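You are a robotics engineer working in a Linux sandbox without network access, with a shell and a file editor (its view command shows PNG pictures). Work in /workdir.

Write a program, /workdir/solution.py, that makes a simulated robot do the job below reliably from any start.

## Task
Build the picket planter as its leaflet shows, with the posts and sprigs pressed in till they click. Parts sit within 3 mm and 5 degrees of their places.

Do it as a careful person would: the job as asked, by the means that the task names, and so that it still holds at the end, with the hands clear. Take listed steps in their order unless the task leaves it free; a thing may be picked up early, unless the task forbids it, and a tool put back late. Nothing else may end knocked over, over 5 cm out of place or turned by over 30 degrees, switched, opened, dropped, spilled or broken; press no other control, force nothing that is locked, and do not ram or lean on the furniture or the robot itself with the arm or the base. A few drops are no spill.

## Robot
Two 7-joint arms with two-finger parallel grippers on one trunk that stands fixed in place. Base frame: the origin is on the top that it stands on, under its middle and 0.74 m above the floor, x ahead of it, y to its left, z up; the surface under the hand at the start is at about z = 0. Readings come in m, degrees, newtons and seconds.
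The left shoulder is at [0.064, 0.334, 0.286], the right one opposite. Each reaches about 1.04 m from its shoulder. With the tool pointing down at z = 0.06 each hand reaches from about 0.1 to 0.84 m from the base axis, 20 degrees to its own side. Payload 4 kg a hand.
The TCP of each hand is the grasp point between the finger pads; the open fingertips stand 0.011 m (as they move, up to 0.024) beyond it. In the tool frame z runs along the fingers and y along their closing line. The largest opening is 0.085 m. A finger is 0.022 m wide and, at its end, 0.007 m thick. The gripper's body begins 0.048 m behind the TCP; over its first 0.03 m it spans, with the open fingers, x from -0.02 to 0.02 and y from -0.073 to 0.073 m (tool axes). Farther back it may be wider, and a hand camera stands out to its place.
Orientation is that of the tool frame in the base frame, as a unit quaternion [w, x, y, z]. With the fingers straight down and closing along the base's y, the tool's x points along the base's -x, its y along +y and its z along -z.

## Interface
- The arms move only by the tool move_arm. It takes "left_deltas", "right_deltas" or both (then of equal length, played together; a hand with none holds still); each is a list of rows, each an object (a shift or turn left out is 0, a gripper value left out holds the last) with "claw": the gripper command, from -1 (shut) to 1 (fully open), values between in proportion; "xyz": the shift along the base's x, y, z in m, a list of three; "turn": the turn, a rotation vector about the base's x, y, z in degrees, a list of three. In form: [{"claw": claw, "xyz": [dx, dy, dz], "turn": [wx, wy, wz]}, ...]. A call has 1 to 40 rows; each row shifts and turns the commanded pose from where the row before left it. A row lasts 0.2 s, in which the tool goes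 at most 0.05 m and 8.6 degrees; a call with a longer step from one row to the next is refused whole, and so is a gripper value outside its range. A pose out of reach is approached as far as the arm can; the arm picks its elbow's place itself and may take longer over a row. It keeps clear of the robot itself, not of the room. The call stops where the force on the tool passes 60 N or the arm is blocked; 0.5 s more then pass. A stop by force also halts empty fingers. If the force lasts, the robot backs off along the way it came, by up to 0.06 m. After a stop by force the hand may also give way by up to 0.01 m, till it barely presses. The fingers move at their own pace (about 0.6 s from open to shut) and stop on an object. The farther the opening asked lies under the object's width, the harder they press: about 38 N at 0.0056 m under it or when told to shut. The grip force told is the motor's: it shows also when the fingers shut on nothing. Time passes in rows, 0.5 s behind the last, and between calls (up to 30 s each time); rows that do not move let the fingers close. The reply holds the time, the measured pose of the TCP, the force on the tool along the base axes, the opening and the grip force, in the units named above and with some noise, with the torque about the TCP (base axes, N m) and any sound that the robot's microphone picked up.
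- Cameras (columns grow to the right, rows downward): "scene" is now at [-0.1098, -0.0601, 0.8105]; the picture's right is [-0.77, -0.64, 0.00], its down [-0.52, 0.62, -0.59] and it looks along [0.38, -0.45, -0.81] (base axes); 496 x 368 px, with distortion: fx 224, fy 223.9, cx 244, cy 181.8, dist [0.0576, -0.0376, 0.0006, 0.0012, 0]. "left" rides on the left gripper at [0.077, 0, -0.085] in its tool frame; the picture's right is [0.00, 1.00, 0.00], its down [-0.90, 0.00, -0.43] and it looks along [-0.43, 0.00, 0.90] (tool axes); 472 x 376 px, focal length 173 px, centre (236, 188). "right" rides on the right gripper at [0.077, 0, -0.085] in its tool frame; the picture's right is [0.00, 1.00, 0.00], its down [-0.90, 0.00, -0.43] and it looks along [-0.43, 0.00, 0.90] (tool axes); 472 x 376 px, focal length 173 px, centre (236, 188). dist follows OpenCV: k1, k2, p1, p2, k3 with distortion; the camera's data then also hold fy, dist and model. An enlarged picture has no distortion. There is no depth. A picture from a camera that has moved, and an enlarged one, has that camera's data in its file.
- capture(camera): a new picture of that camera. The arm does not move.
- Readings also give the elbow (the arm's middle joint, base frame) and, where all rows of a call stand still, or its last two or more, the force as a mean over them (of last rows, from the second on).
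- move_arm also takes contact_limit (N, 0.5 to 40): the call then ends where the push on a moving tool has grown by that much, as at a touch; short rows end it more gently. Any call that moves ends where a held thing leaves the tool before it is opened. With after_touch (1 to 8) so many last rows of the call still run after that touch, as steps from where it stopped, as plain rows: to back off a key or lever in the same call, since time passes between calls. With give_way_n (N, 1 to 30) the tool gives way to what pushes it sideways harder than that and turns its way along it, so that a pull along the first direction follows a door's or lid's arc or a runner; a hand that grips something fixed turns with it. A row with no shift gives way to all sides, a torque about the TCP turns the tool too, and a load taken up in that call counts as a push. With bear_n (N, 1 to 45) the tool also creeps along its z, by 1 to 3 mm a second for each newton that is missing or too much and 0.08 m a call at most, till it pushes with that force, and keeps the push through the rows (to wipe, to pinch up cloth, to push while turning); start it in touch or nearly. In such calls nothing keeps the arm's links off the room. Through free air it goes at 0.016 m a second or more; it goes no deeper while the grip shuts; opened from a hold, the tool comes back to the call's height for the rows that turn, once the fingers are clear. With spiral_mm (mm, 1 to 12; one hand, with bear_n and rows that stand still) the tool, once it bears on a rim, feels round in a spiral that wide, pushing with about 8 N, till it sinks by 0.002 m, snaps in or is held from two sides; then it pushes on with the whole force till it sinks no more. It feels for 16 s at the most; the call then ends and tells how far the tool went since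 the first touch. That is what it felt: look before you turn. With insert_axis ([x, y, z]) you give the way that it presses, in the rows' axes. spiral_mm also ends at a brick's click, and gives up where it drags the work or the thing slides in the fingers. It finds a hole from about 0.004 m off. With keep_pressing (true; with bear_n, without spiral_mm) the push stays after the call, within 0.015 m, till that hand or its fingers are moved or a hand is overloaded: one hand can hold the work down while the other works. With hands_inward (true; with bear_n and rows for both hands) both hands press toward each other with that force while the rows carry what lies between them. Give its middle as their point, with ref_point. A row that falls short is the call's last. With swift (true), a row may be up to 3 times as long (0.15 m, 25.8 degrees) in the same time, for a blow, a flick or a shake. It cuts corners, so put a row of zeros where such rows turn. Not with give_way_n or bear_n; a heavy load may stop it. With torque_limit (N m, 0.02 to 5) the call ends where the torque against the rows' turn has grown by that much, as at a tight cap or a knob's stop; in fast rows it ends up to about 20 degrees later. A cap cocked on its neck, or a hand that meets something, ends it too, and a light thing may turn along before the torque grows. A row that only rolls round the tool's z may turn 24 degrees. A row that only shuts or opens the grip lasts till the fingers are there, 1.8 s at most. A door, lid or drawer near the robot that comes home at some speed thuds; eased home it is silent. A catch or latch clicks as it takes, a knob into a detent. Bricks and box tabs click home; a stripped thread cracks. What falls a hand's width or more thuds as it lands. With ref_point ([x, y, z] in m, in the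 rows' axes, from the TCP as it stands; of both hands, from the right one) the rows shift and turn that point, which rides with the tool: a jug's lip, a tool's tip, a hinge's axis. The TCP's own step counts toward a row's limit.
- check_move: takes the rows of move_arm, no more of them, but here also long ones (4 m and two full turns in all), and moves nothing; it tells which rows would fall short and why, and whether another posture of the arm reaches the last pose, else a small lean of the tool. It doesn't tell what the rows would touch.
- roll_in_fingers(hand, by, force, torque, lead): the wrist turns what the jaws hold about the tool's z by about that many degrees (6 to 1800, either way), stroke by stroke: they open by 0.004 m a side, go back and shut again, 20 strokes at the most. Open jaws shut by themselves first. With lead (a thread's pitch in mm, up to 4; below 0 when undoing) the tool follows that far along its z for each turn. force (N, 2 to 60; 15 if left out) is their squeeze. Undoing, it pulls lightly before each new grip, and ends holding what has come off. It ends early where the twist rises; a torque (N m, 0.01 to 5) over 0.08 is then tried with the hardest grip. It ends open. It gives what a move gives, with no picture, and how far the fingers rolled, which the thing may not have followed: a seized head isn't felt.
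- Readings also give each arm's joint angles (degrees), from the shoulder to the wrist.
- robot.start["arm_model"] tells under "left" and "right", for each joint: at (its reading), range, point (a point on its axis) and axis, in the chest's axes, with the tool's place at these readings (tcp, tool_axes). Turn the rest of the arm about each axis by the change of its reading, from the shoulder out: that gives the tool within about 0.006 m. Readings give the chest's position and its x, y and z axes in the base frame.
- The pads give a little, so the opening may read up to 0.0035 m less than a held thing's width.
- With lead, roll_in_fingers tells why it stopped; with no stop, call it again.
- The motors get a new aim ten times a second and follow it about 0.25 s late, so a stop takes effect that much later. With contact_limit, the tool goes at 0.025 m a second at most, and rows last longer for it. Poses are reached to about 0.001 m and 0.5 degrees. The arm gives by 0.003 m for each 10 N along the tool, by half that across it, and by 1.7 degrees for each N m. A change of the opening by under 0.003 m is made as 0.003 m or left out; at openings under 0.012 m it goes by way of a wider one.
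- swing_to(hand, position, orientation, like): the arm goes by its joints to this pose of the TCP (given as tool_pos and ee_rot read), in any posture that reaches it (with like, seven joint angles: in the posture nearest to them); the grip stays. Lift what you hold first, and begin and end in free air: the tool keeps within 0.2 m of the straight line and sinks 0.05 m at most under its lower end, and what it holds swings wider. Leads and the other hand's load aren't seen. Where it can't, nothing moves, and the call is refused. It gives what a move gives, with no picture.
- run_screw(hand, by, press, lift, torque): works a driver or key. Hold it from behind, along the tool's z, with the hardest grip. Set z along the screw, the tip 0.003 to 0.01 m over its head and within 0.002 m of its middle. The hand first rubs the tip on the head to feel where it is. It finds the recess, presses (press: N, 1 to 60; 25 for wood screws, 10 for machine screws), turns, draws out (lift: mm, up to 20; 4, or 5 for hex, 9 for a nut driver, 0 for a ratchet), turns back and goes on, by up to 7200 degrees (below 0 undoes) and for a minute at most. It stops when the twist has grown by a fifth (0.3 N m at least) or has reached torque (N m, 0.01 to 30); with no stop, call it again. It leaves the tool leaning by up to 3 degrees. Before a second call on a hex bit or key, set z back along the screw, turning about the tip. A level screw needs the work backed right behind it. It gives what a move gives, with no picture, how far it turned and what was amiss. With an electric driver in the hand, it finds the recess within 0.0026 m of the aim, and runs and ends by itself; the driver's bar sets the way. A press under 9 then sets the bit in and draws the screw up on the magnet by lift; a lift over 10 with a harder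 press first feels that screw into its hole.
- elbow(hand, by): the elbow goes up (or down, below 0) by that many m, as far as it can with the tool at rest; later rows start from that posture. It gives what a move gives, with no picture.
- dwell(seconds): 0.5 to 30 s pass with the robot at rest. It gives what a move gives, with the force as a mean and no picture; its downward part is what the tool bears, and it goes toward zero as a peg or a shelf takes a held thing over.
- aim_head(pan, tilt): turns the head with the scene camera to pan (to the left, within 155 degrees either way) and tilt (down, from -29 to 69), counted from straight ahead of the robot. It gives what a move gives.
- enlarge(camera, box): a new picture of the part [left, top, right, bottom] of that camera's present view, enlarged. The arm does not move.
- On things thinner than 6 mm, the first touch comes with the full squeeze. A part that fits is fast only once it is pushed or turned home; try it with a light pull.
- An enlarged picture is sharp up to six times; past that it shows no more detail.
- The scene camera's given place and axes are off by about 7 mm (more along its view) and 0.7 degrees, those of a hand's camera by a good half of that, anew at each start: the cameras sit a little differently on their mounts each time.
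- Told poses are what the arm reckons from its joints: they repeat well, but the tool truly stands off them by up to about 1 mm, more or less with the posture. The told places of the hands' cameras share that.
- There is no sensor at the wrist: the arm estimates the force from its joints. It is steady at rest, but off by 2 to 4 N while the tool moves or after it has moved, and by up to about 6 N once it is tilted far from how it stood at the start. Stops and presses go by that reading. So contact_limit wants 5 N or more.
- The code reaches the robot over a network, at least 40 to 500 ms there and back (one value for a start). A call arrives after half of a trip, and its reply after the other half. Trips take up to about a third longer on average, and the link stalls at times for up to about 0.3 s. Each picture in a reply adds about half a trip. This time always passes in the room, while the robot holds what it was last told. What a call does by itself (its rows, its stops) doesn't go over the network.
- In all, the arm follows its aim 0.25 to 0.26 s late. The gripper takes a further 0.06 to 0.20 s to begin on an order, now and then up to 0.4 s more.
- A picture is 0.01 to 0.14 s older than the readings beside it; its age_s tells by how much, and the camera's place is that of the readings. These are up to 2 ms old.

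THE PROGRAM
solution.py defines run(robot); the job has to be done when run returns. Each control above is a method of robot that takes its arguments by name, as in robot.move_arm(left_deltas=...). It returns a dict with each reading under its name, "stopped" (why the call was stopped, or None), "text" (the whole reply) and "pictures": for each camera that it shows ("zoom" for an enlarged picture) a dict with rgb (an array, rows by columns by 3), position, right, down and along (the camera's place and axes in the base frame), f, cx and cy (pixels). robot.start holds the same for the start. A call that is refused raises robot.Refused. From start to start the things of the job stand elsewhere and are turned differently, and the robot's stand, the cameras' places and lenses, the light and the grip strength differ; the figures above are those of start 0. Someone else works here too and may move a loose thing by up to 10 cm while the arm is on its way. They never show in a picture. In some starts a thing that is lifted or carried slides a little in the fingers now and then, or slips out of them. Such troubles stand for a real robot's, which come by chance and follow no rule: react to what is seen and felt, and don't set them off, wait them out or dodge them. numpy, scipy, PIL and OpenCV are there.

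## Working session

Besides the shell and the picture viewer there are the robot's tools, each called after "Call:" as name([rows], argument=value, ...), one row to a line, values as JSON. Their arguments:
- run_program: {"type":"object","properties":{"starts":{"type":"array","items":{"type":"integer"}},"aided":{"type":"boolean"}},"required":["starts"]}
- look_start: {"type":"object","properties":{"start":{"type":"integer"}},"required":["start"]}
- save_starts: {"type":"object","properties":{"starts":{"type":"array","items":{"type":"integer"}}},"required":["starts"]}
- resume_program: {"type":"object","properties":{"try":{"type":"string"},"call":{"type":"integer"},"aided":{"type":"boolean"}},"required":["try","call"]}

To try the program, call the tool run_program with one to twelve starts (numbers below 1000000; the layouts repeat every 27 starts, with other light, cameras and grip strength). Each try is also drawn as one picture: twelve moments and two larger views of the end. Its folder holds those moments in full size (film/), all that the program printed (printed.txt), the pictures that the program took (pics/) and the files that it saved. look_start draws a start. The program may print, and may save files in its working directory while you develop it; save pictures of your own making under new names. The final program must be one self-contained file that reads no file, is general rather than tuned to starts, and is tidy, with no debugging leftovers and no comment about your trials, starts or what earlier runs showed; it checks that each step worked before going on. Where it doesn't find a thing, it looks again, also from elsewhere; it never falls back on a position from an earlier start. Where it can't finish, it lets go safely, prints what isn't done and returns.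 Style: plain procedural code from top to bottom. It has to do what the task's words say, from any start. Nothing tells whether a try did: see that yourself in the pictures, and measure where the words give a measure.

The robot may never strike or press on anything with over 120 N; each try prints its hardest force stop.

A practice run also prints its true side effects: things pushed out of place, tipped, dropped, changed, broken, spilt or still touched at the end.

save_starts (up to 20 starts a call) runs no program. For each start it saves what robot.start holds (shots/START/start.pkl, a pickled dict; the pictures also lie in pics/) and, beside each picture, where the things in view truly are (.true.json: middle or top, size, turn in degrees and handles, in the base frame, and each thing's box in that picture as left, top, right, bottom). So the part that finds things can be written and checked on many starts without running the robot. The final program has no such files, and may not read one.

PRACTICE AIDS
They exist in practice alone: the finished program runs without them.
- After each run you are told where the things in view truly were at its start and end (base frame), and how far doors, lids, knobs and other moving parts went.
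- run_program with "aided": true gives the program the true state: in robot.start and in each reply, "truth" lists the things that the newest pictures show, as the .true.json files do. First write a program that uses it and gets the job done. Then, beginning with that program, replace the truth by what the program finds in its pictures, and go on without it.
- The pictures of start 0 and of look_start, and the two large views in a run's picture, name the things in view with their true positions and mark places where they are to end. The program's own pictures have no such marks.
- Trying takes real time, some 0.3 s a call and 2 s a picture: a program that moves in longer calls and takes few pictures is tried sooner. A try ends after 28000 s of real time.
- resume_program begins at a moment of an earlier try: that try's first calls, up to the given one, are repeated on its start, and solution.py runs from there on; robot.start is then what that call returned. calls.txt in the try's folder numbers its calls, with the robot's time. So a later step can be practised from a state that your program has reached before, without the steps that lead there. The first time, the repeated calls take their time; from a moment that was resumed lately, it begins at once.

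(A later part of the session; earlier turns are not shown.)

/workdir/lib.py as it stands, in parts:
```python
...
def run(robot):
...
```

View /workdir/tmp/a.png

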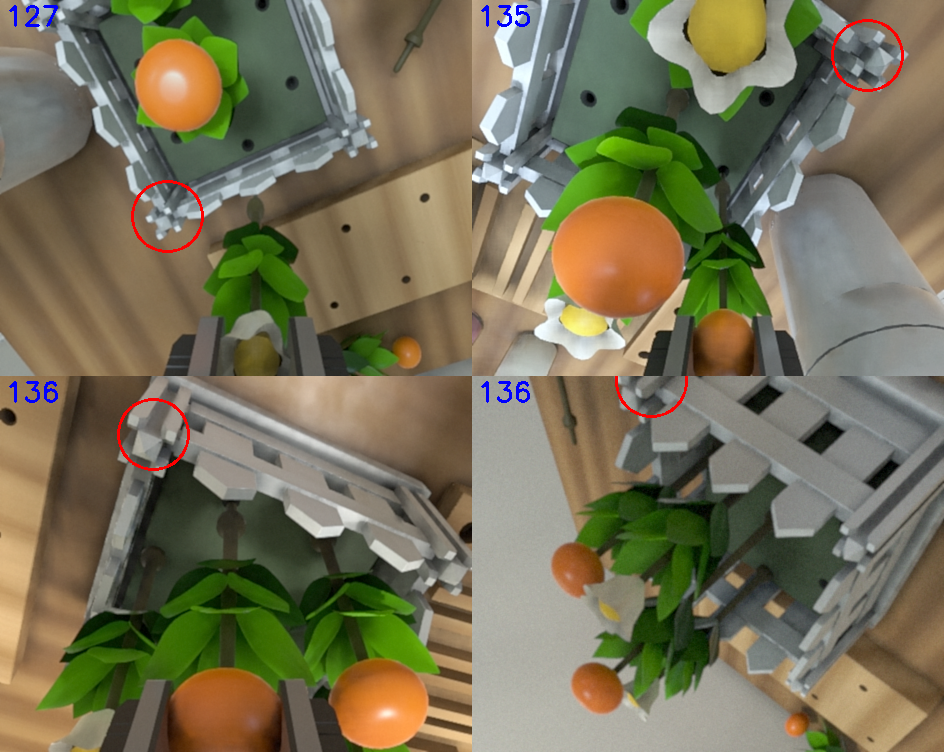

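```bash
cd /workdir; sed -n 305,335p runs/059_start131/calls.txt; ls runs/059_start131/pics | grep png | awk -F_ '$1>295 && $1<350' | tr '\n' ' '; ls runs/059_start131/film; for s in 130 132 133 136; do echo == $s; python3 - <<E
import re
L=[l.split() for l in open('runs/059_start$s/calls.txt')]
s=''.join({'swing_to':'s','enlarge':'E','move_arm':'m'}.get(l[3],'?') for l in L)
for k in range(0,len(s),100): print(k+1,s[k:k+100])
E
done
```

```text
305 740.0 s move_arm
306 742.6 s move_arm
307 743.8 s move_arm
308 745.6 s move_arm
309 745.9 s enlarge
310 746.4 s enlarge
311 758.1 s swing_to
312 759.3 s swing_to
313 762.2 s swing_to
314 765.4 s swing_to
315 765.7 s enlarge
316 770.1 s move_arm
317 775.9 s swing_to
318 779.7 s swing_to
319 780.0 s enlarge
320 782.6 s move_arm
321 785.8 s move_arm
322 787.2 s move_arm
323 788.8 s move_arm
324 790.2 s move_arm
325 792.5 s dwell
326 795.5 s swing_to
327 795.8 s enlarge
328 802.7 s swing_to
329 803.2 s enlarge
330 808.2 s swing_to
331 808.5 s enlarge
332 811.5 s swing_to
333 811.9 s enlarge
334 818.3 s swing_to
335 820.6 s swing_to
307_zoom.png 308_zoom.png 312_zoom.png 313_zoom.png 320_zoom.png 321_zoom.png 331_zoom.png 342_zoom.png 343_zoom.png 346_zoom.png 347_zoom.png 00_0s.png
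01_57s.png
02_122s.png
03_200s.png
04_316s.png
05_439s.png
06_675s.png
07_924s.png
08_1149s.png
09_1429s.png
10_1672s.png
11_1972s.png
== 130
1 ssEssEsEsEsEsEsEssEssEssssEssEssEssmssEmmmmmssssssEEmmEEmmmmmmmsssmsssEmmmmmssssssEEmmEEmmmmmmmmmssm
101 ssEmmmmmssssEEmmEEmmmmmmmmmmmsssmsssEmmmmmsssssEEmmEEmmmmmmmmmmmsssmssEmmmmmssssEEmmEEmmmmmmEEsssmss
201 EmmmmmsssssEEmmEEmmmmmmEEsssmsssEmmmmmsssssEEmmEEmmmmmmEEsssmssEmmmmmssssssEEmmEEmmmmmmEEsssssEmssEm
301 mmmmsssssmssEEmmmmmsssssmssEEmmmmmsssssssssssEEmmEEmmmmmmsssssEmssEmmmmmsmssEEmmmmmsssssssEEmmEEmmmm
401 mmmmssssEmsssEmmmmmssmssEEmmmmmsssssmssssEEmmmmmsssssssEEmmEEmmmmmmsssssEmssEmmmmmssssmssssEEmmmmmss
501 smssEEmmmmmssssssssEEmmEEmmmmmmsssssEmssEmmmsEsEsEsEsEsEsEsEsEssEmsssEmmmmmssmsssEEmmmmmssssmssEEmmm
601 mmssssssEEmmEEmmmmmmssssssEmsssEmmmmmssmssEEmmmmmssssssEEmmEEmmmmmmmmmmsssssEmsssEmmmmmssssssmmmmsss
701 EmsssEmmmmmssssssEEmmEEmmmmmmssss
== 132
1 sssEssEsEsEsEsEsEssEssEssssEssEssEsssssEmssEmmmmmsssmmmmmsssEmmmmmssssEEmmEEmmmmmmmmmmmsssmssEmmmmms
101 ssssssEEmmEEmmmmmmmmmmmsssmssEmmmmmssssEEmmEEmmmmmmmsssmsssEmmmmmssssssEEmmEEmmmmmmmmmmmmssmsssssEmm
201 mmmssssssssEEmmEEmmmmmmEEssmssssEmmmmmsssssEEmmEEmmmmmmEEssmssEmmmmmssssEEmmEEmmmmmmEEssmssEmmmmmsss
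301 sEEmmEEmmmmmmEEssssssEmssEmmmmmssssmsssssssEEmmmmmsssmssEEmmmmmsssssssssssEEmmEEmmmmmmsssmssEmmmmmss
401 sssEEmmEEmmmmmmsssssEmssEmmmmmsmmmmssEmssEmmmmmsssmsssEEmmmmmsssmssssEEmmmmmssssssssEEmmEEmmmmmmmmms
501 ssssEmssEmmmmmssmssEEmmmmmsssssssmssEEmmmmmsssssssssEEmmEEmmmmmEEmmmmmEEmmmmmsssssssEsEsEssEsEssEsss
601 EsEsEssssssEEssssssssEEmmEEmmmmmmmmmssssssEmssEmmmmmssssssmssEEmmmmmssssssmssEEmmmmmsssssssssEEmmEEm
701 mmmmmsssssEmsssEmmmmmssssssEEmmEEmmmmmmsssssEmssEmmmmmssmssEEmmmmmssssssEEmmEEmmmmmmmmmssss
== 133
1 sssEssEssEssEssEsEsEssEssEsssEssEssEssmssEmmmmmsssssssEEmmEEmmmmmmmmmmmmssssssmssssEmmmmmsssssssssEE
101 mmEEmmmmmmmmmsmssssEmmmmmsssEEmmEEmmmmmmmmmsmssEmmmmmssssEEmmEEmmmmmmmmsmssEmmmmmsssssssssssssssssss
201 ssEEmmEEmmmmmmEEssmsssEmmmmmssssssEEmmEEmmmmmmEEsmssEmmmmmsssssssEEmmEEmmmmmmEEsssssssmssEmmmmmsssEE
301 mmEEmmmmmmEEsssEmssEmmmmmsssmsEEmmmmmssssssssssEEmmEEmmmmmmmmmmmsssssEmssEssEsEsEsEsEsEsEssEsEsssEms
401 ssEmmmmmssmsEEmmmmmsssssEEmmEEmmmmmmmmmssssEmsssEmmmmmsssmssEEmmmmmssssssssssssssEEmmEEmmmmmmsssEmss
501 EmmmmmssmsEEmmmmmssssssssEEmmEEmmmmmmsssssssEmssEmmmmmsmssEEmmmmmsssssssssssEEmmEEmmmmmmsssssssEmsss
601 sssEmmmmmsssssssmsEEmmmmmsssssEEmmEEmmmmmmsssEmssEmmmmmsmsEEmmmmmsssssEEmmEEmmmmmmss
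== 136
1 sssEssEsEsEsEssEsEssEssEsssEssEsssEssmssEmmmmmssssEEmmEEmmmmmmmmmmmmmsssmsssEmmmmmssssssssssEEmmEEmm
101 mmmmmmmmmmmssssmssEmmmmmsssssEEmmEEmmmmmmmmmsssmsssEmmmmmssssssssEEmmEEmmmmmmmmmmmsssmsssEmmmmmsssss
201 ssEEmmEEmmmmmmEEsssmsEmmmmmssssEEmmEEmmmmmmEEsssmsssEmmmmmssssEEmmEEmmmmmmEEsssmssssEmmmmmssssssEEmm
301 EEmmmmmmEEsssssEmssssEmmmmmssssssssssssssssEEmmEEmmmmmmssmssEmmmmmssssssssEEmmEEmmmmmmssssEmssEmmmmm
401 sssmsssssEEmmmmmssssmsEEmmmmmsssssssssEEmmEEmmmmmmssssssEmsssEmmmmmssssssmsEEmmmmmsssssssssmssEEmmmm
501 mssssssssssEEmmEEmmmmmmsssssEmsssssssEmmmmmsssssssssEEmsssssEsEsEsEssEsssEssssssssEsEsEsssssEEmmEEmm
601 mmmmsssssssEmssssEmmmmmsssssssmsssEEmmmmmsssmsEEmmmmmsssssssssssEEmmEEmmmmmmssssssEmssEmmmmmssmssEEm
701 mmmmssssmsEEmmmmmssssssssEEmmEEmmmmmmssssss
```

```bash
cd /workdir; cat > t_tr.py <<'E'
import sys,glob,cv2,numpy as np
def pics(run):
    L=[l.split() for l in open(run+'/calls.txt')]; E=[int(l[0]) for l in L if l[3]=='enlarge']
    F=sorted(glob.glob(run+'/pics/*zoom.png'),key=lambda f:int(f.split('/')[-1].split('_')[0])); print(run,len(E),len(F)); return list(zip(E,F))
def sheet(run,lo,hi,out,cols=4):
    ims=[]
    for c,f in pics(run):
        if lo<=c<=hi:
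            im=cv2.resize(cv2.imread(f),(400,320)); cv2.putText(im,'%s c%d'%(run[-3:],c),(5,25),0,0.8,(255,0,0),2); ims.append(im)
    while len(ims)%cols: ims.append(np.zeros_like(ims[0]))
    cv2.imwrite(out,np.vstack([np.hstack(ims[k:k+cols]) for k in range(0,len(ims),cols)]))
if __name__=='__main__': sheet(sys.argv[1],int(sys.argv[2]),int(sys.argv[3]),sys.argv[4])
E
python3 t_tr.py runs/059_start131 312 352 tmp/a.png; python3 t_tr.py runs/059_start132 550 635 tmp/b.png; python3 t_tr.py runs/059_start136 538 600 tmp/c.png;  python3 t_tr.py runs/059_start130 535 570 tmp/d.png
```

```text
runs/059_start131 119 119
runs/059_start132 142 142
runs/059_start136 128 128
runs/059_start130 135 135
```

View /workdir/tmp/a.png

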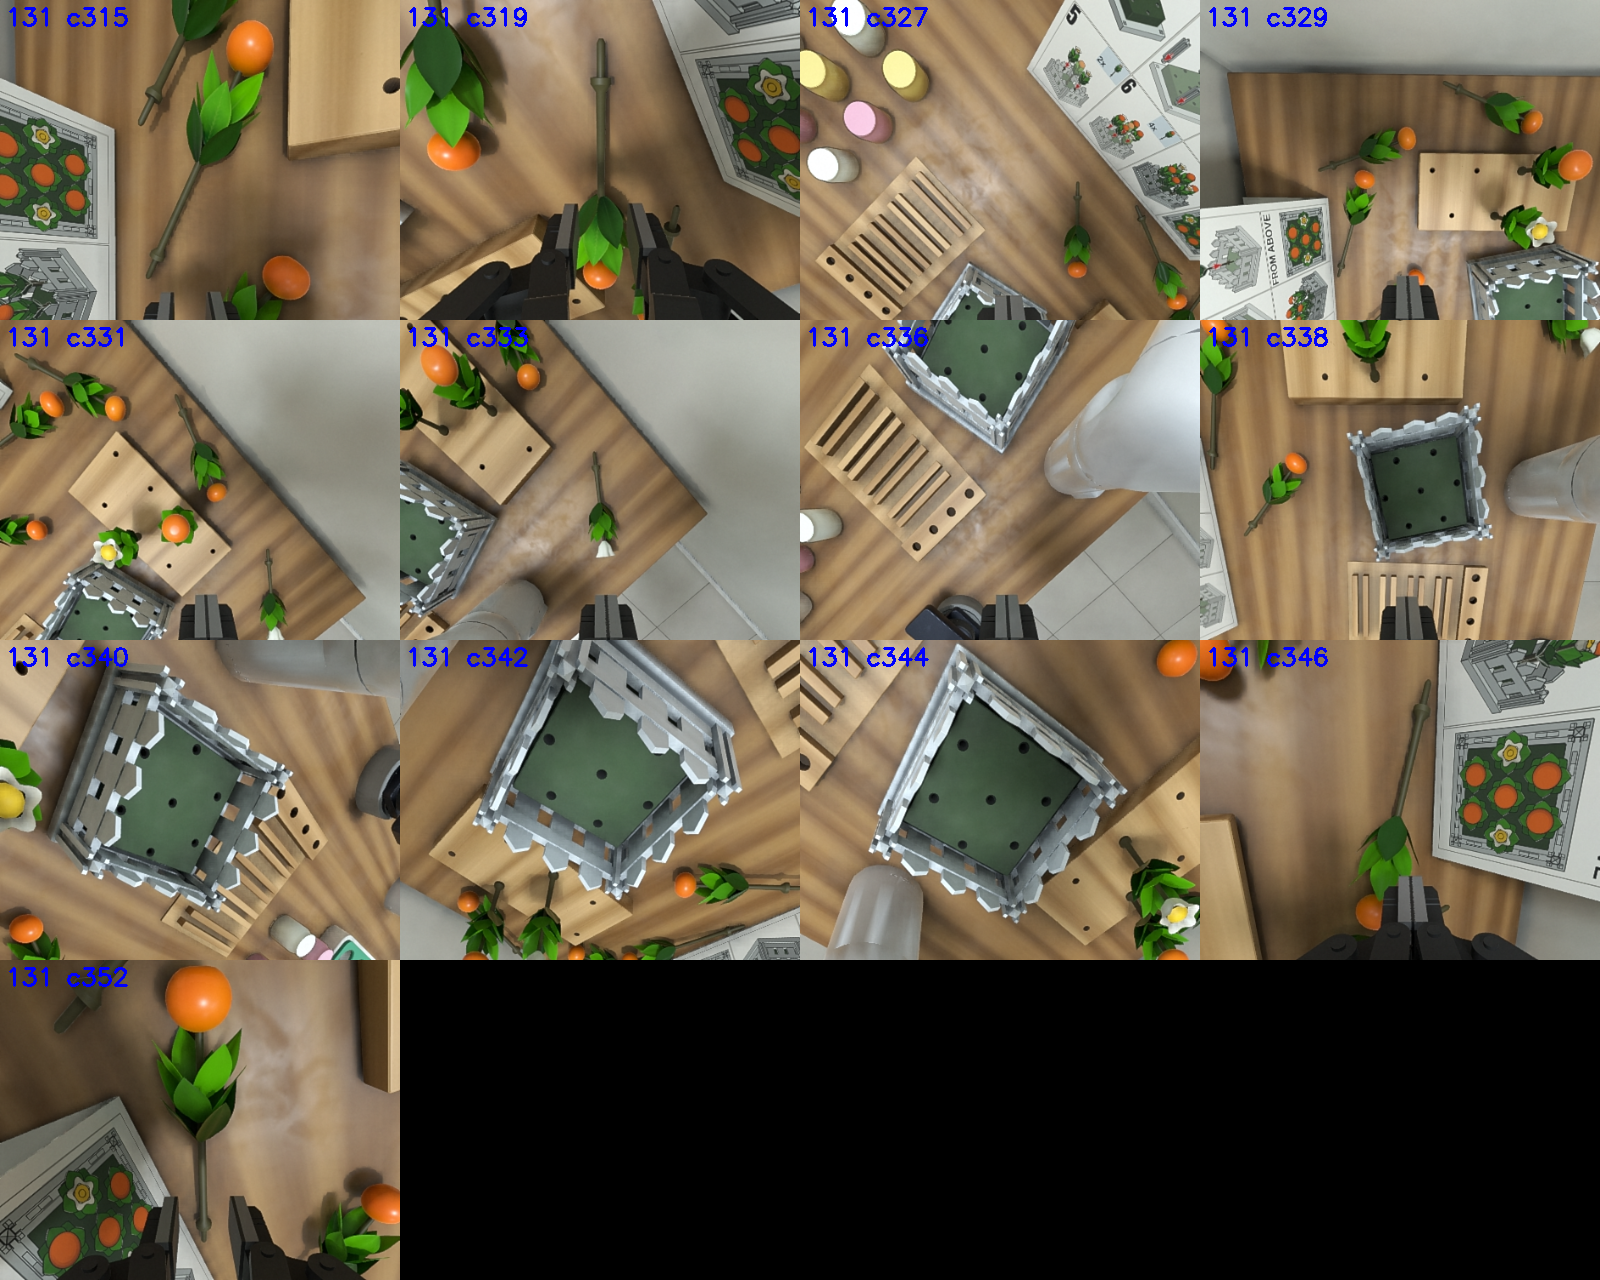

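View /workdir/tmp/b.png

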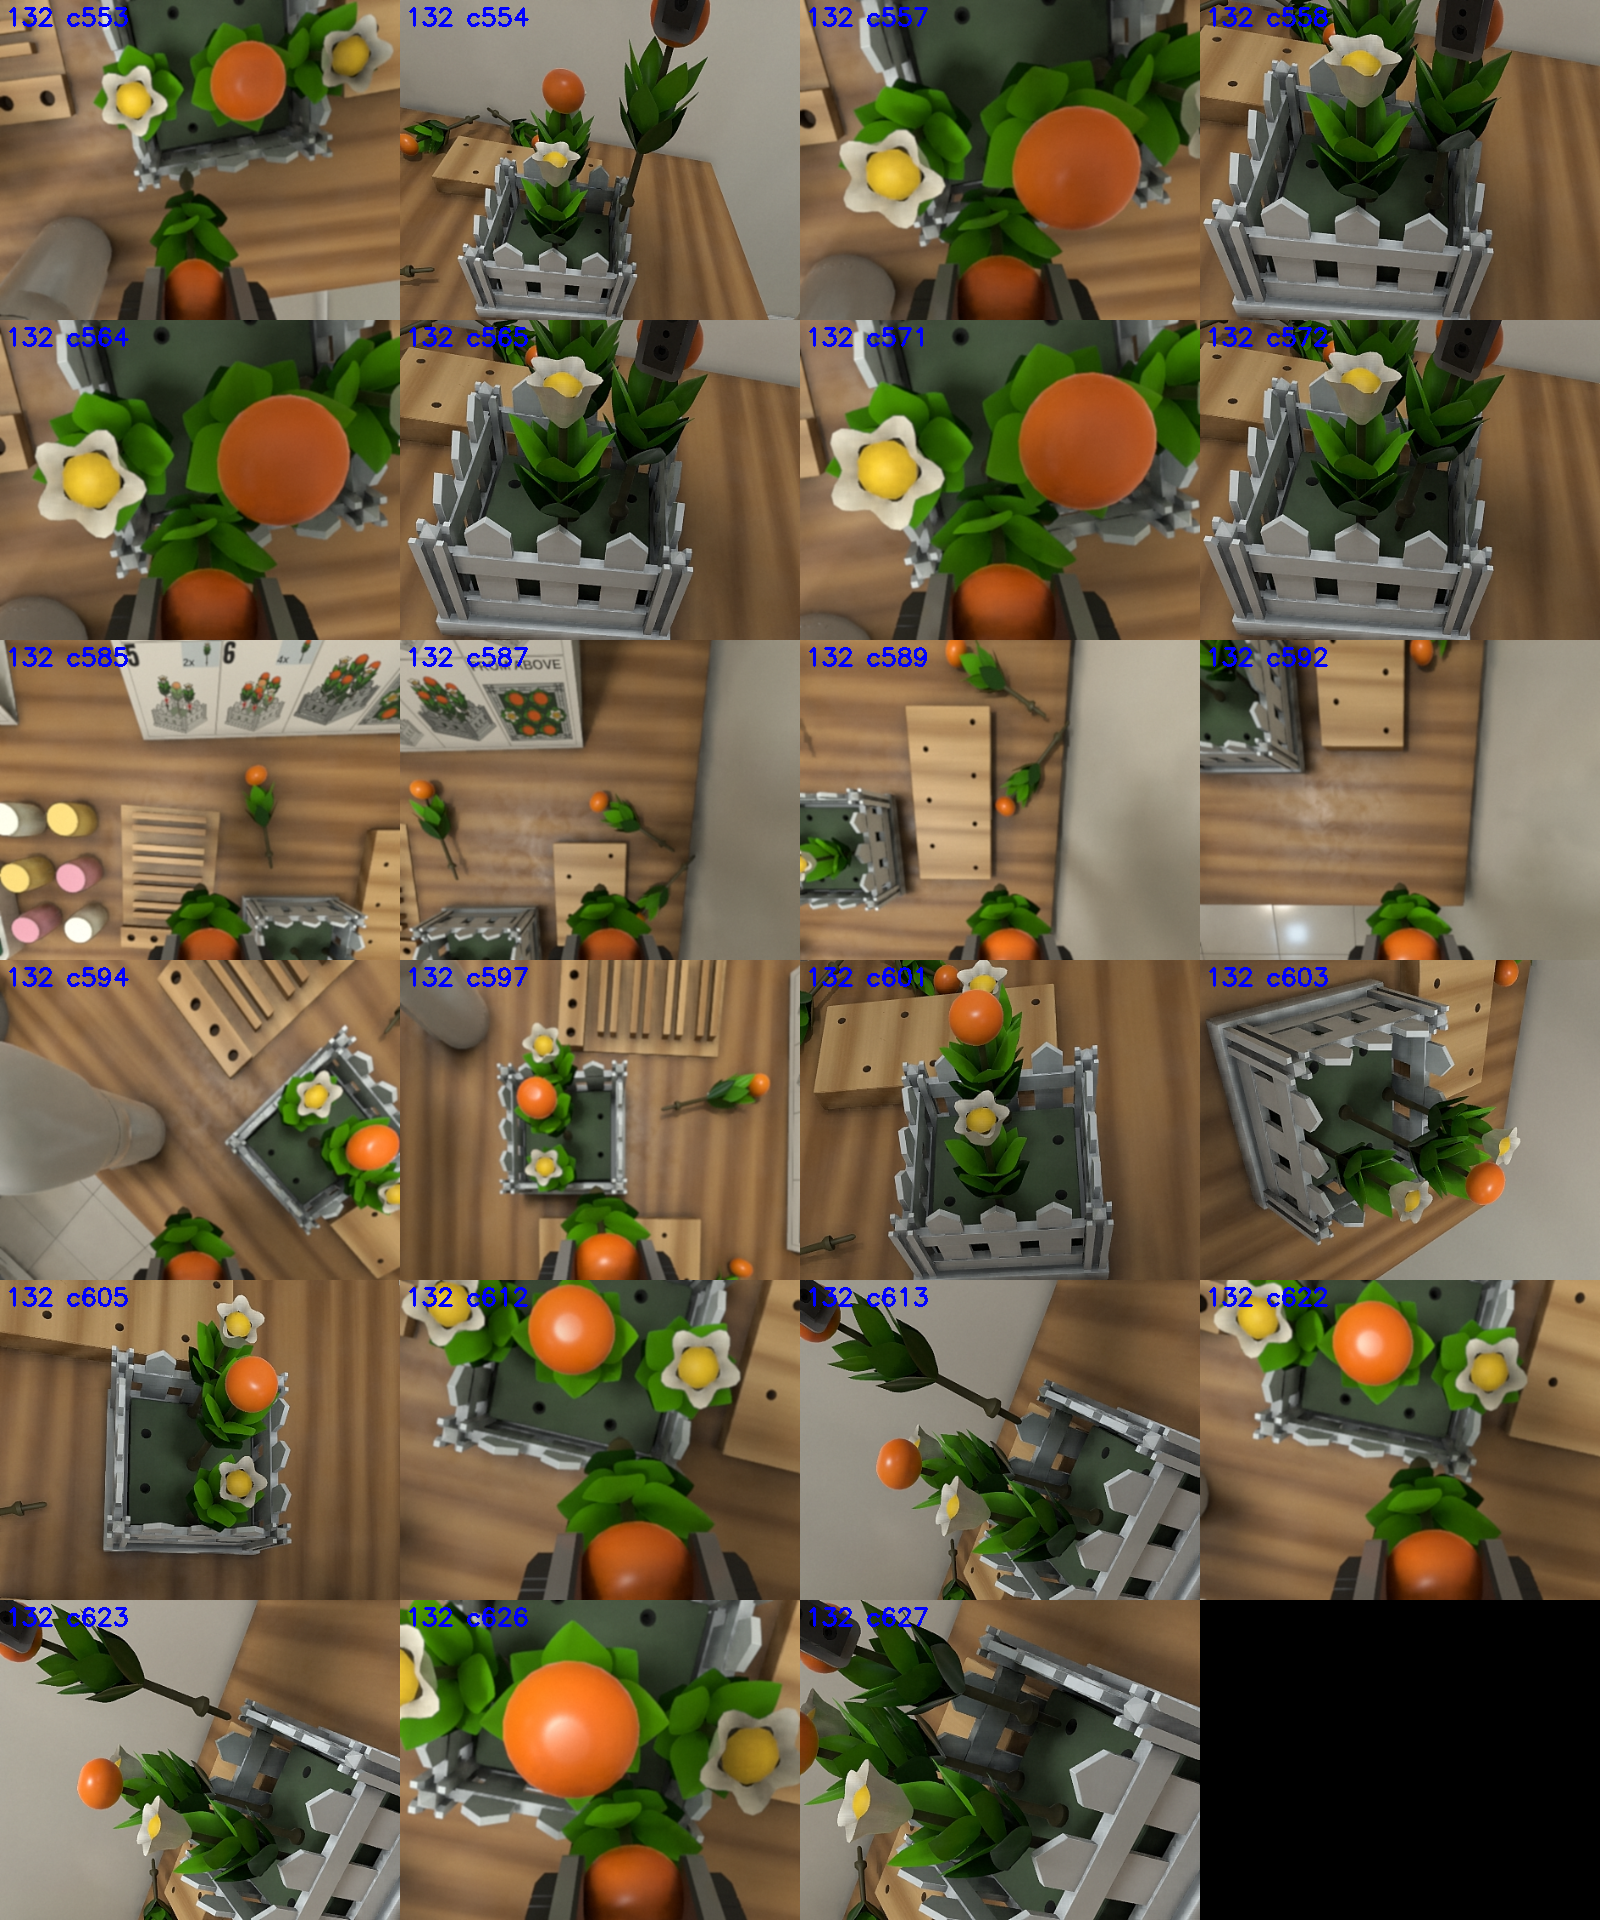

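View /workdir/tmp/c.png

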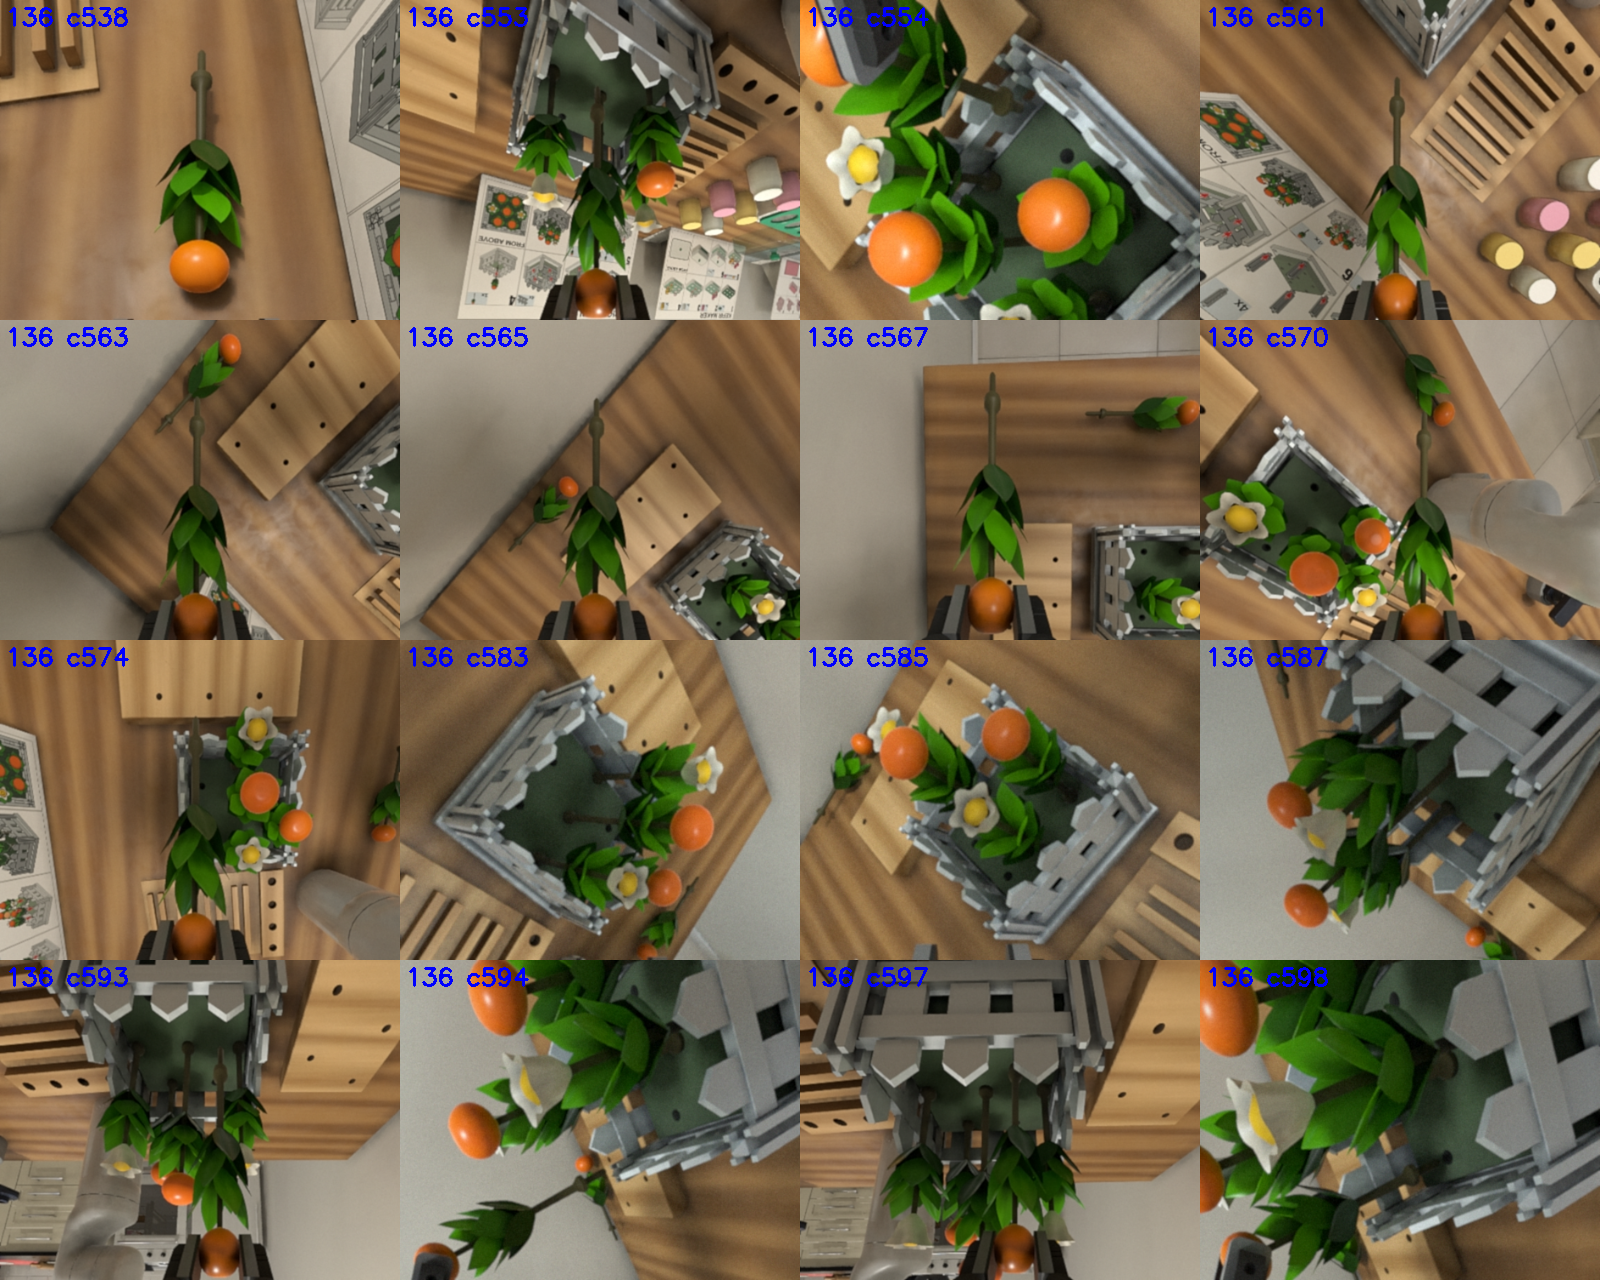

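View /workdir/tmp/d.png

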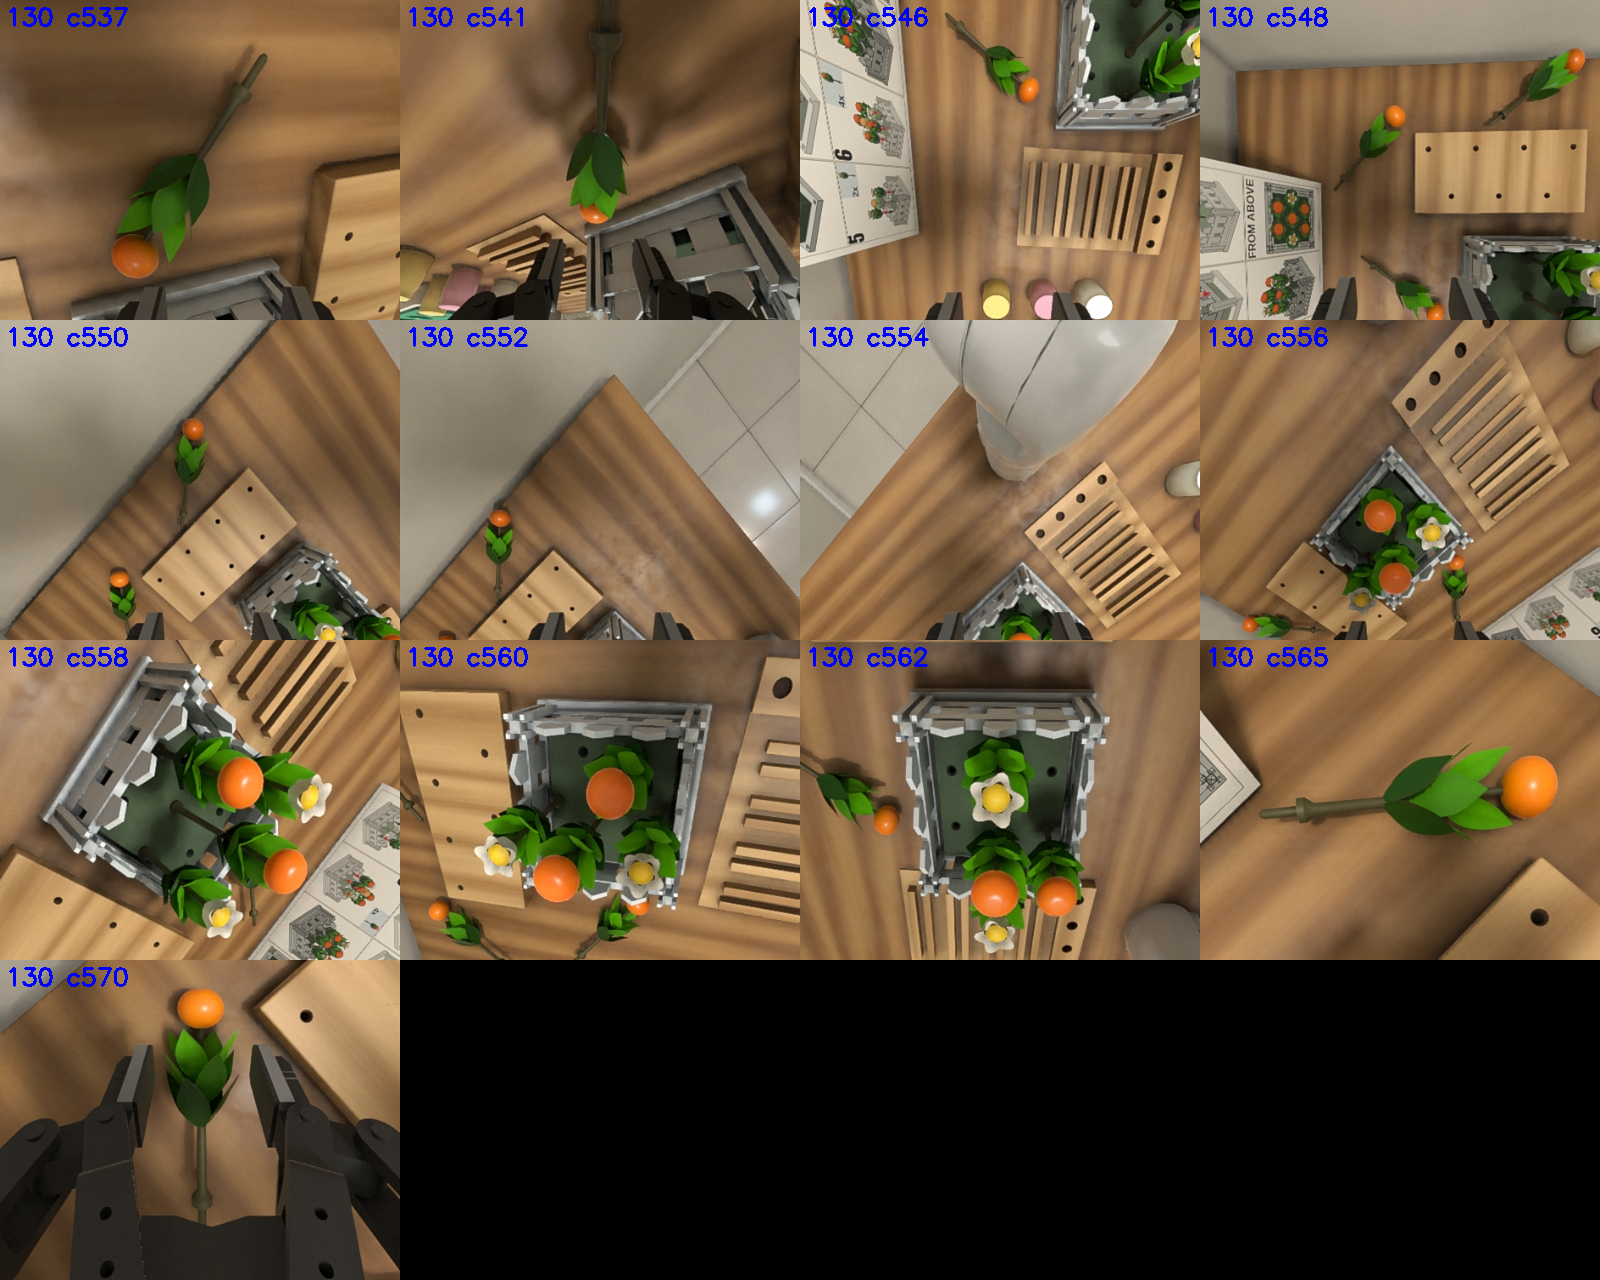

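```bash
cd /workdir; python3 t_tr.py runs/059_start133 365 405 tmp/a.png; md5sum solution.py final_059.py runs/059_start136/solution.py runs/059_start151/solution.py; grep -n -i -E "open\(|pickle|truth|imwrite|np\.save|np\.load|trial|earlier run|debug|TODO|start [0-9]|layout" solution.py; grep -n "print(" solution.py; sed -n 1,22p solution.py; grep -L "no click" runs/059_*/printed.txt | wc -l
```

```text
runs/059_start133 127 127
007271b56055e656379a463f9c86559d  solution.py
007271b56055e656379a463f9c86559d  final_059.py
007271b56055e656379a463f9c86559d  runs/059_start136/solution.py
007271b56055e656379a463f9c86559d  runs/059_start151/solution.py
2544:        print(f"The {kind} is seen to be home, but no click was heard.")
2612:        print(f"Trouble: {trouble}.")
2647:    print("Not done, still to be set in: " + ", ".join(left) if left else "The planter is built.")
"""Builds the picket planter in its leaflet's order: posts, fence panels, then the tall, blossom and short sprigs.

The hands' cameras find the base, the rack and the loose parts by their colours and edges. Each part is looked at
closely, picked up, passed from hand to hand if it needs another grip, seen again over its place, lowered in and
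pressed till it clicks. A step that fails raises Trouble; the table is then looked over again and the work goes on.

All that is known is kept in one dict, `job`. The file goes from geometry, moving and seeing to the steps and run().
"""
import itertools

import cv2
import numpy as np
from scipy import ndimage
from scipy.optimize import least_squares
from scipy.spatial import ConvexHull
from scipy.spatial.distance import cdist
from scipy.spatial.transform import Rotation

HANDS = ("left", "right")
OTHER = {"left": "right", "right": "left"}
X, Y, Z = np.eye(3)
DOWN = np.diag([-1.0, 1.0, -1.0])
12
```

View /workdir/tmp/a.png

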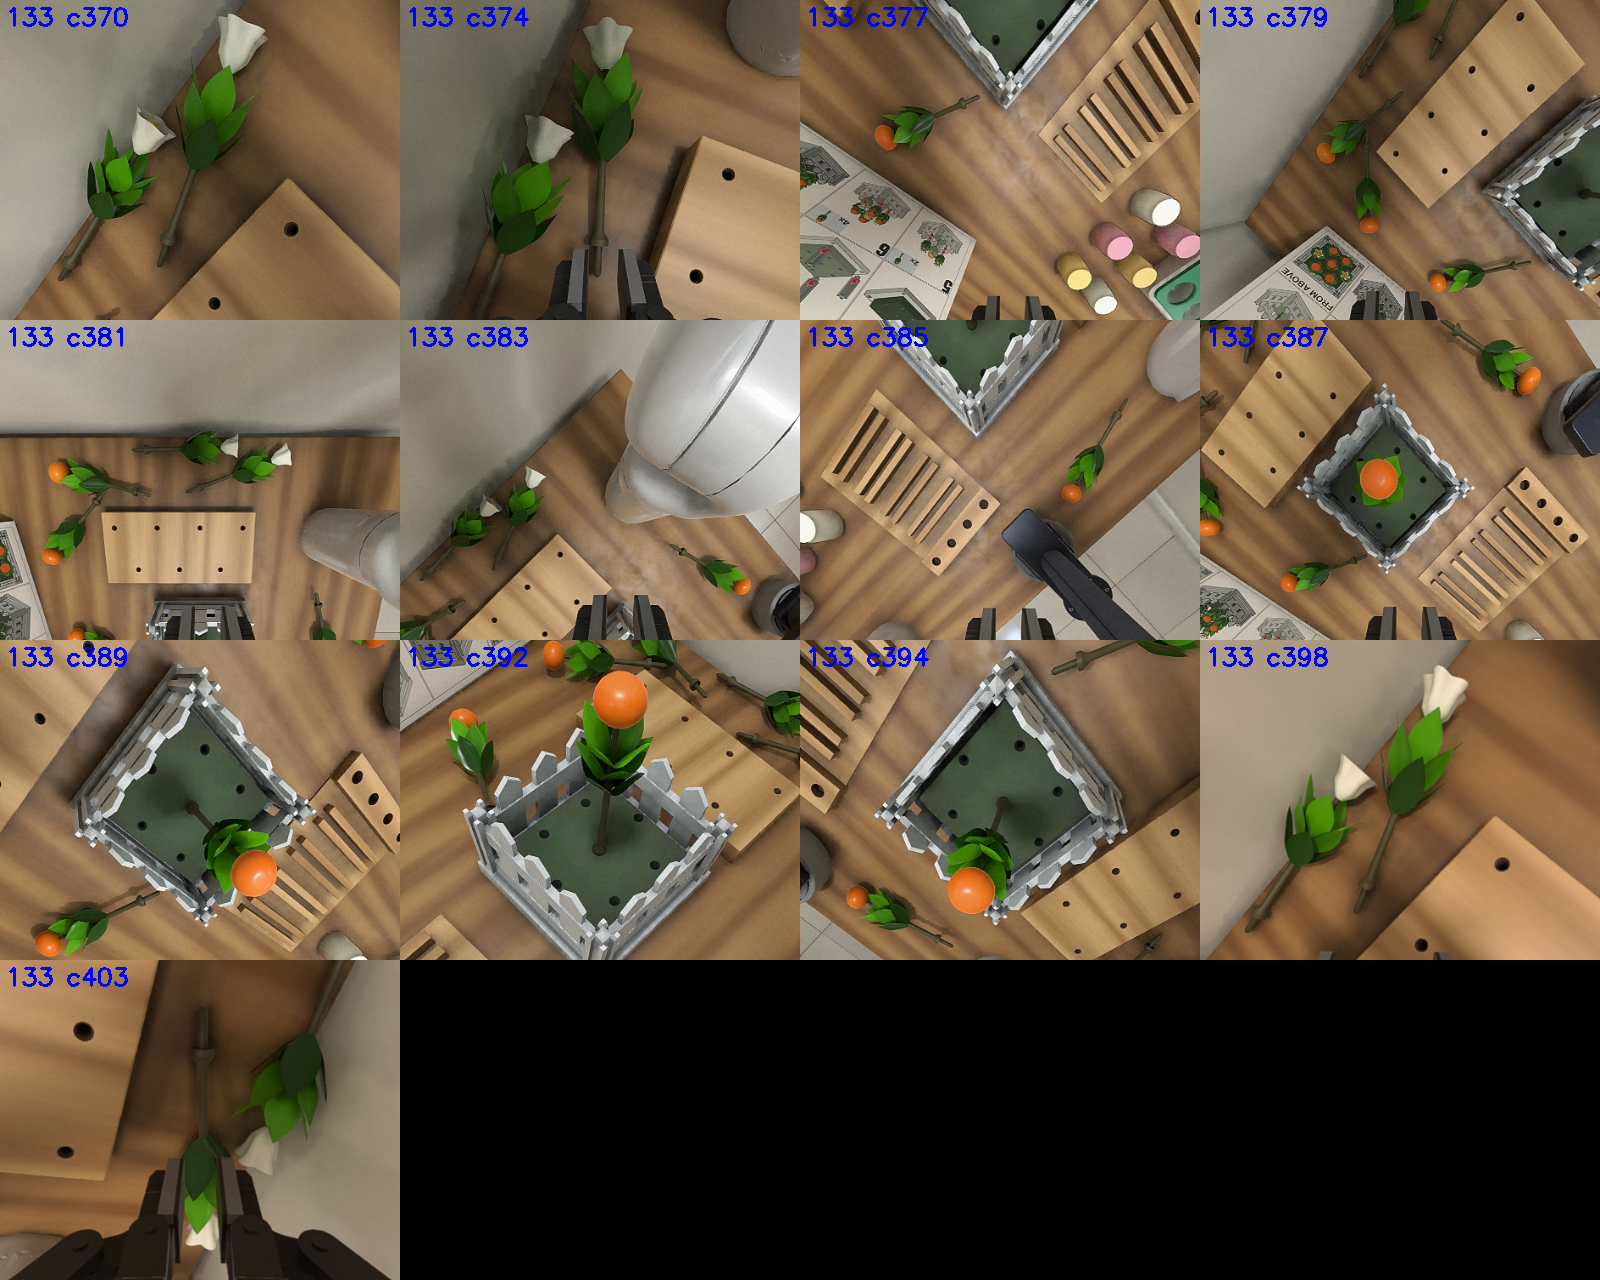

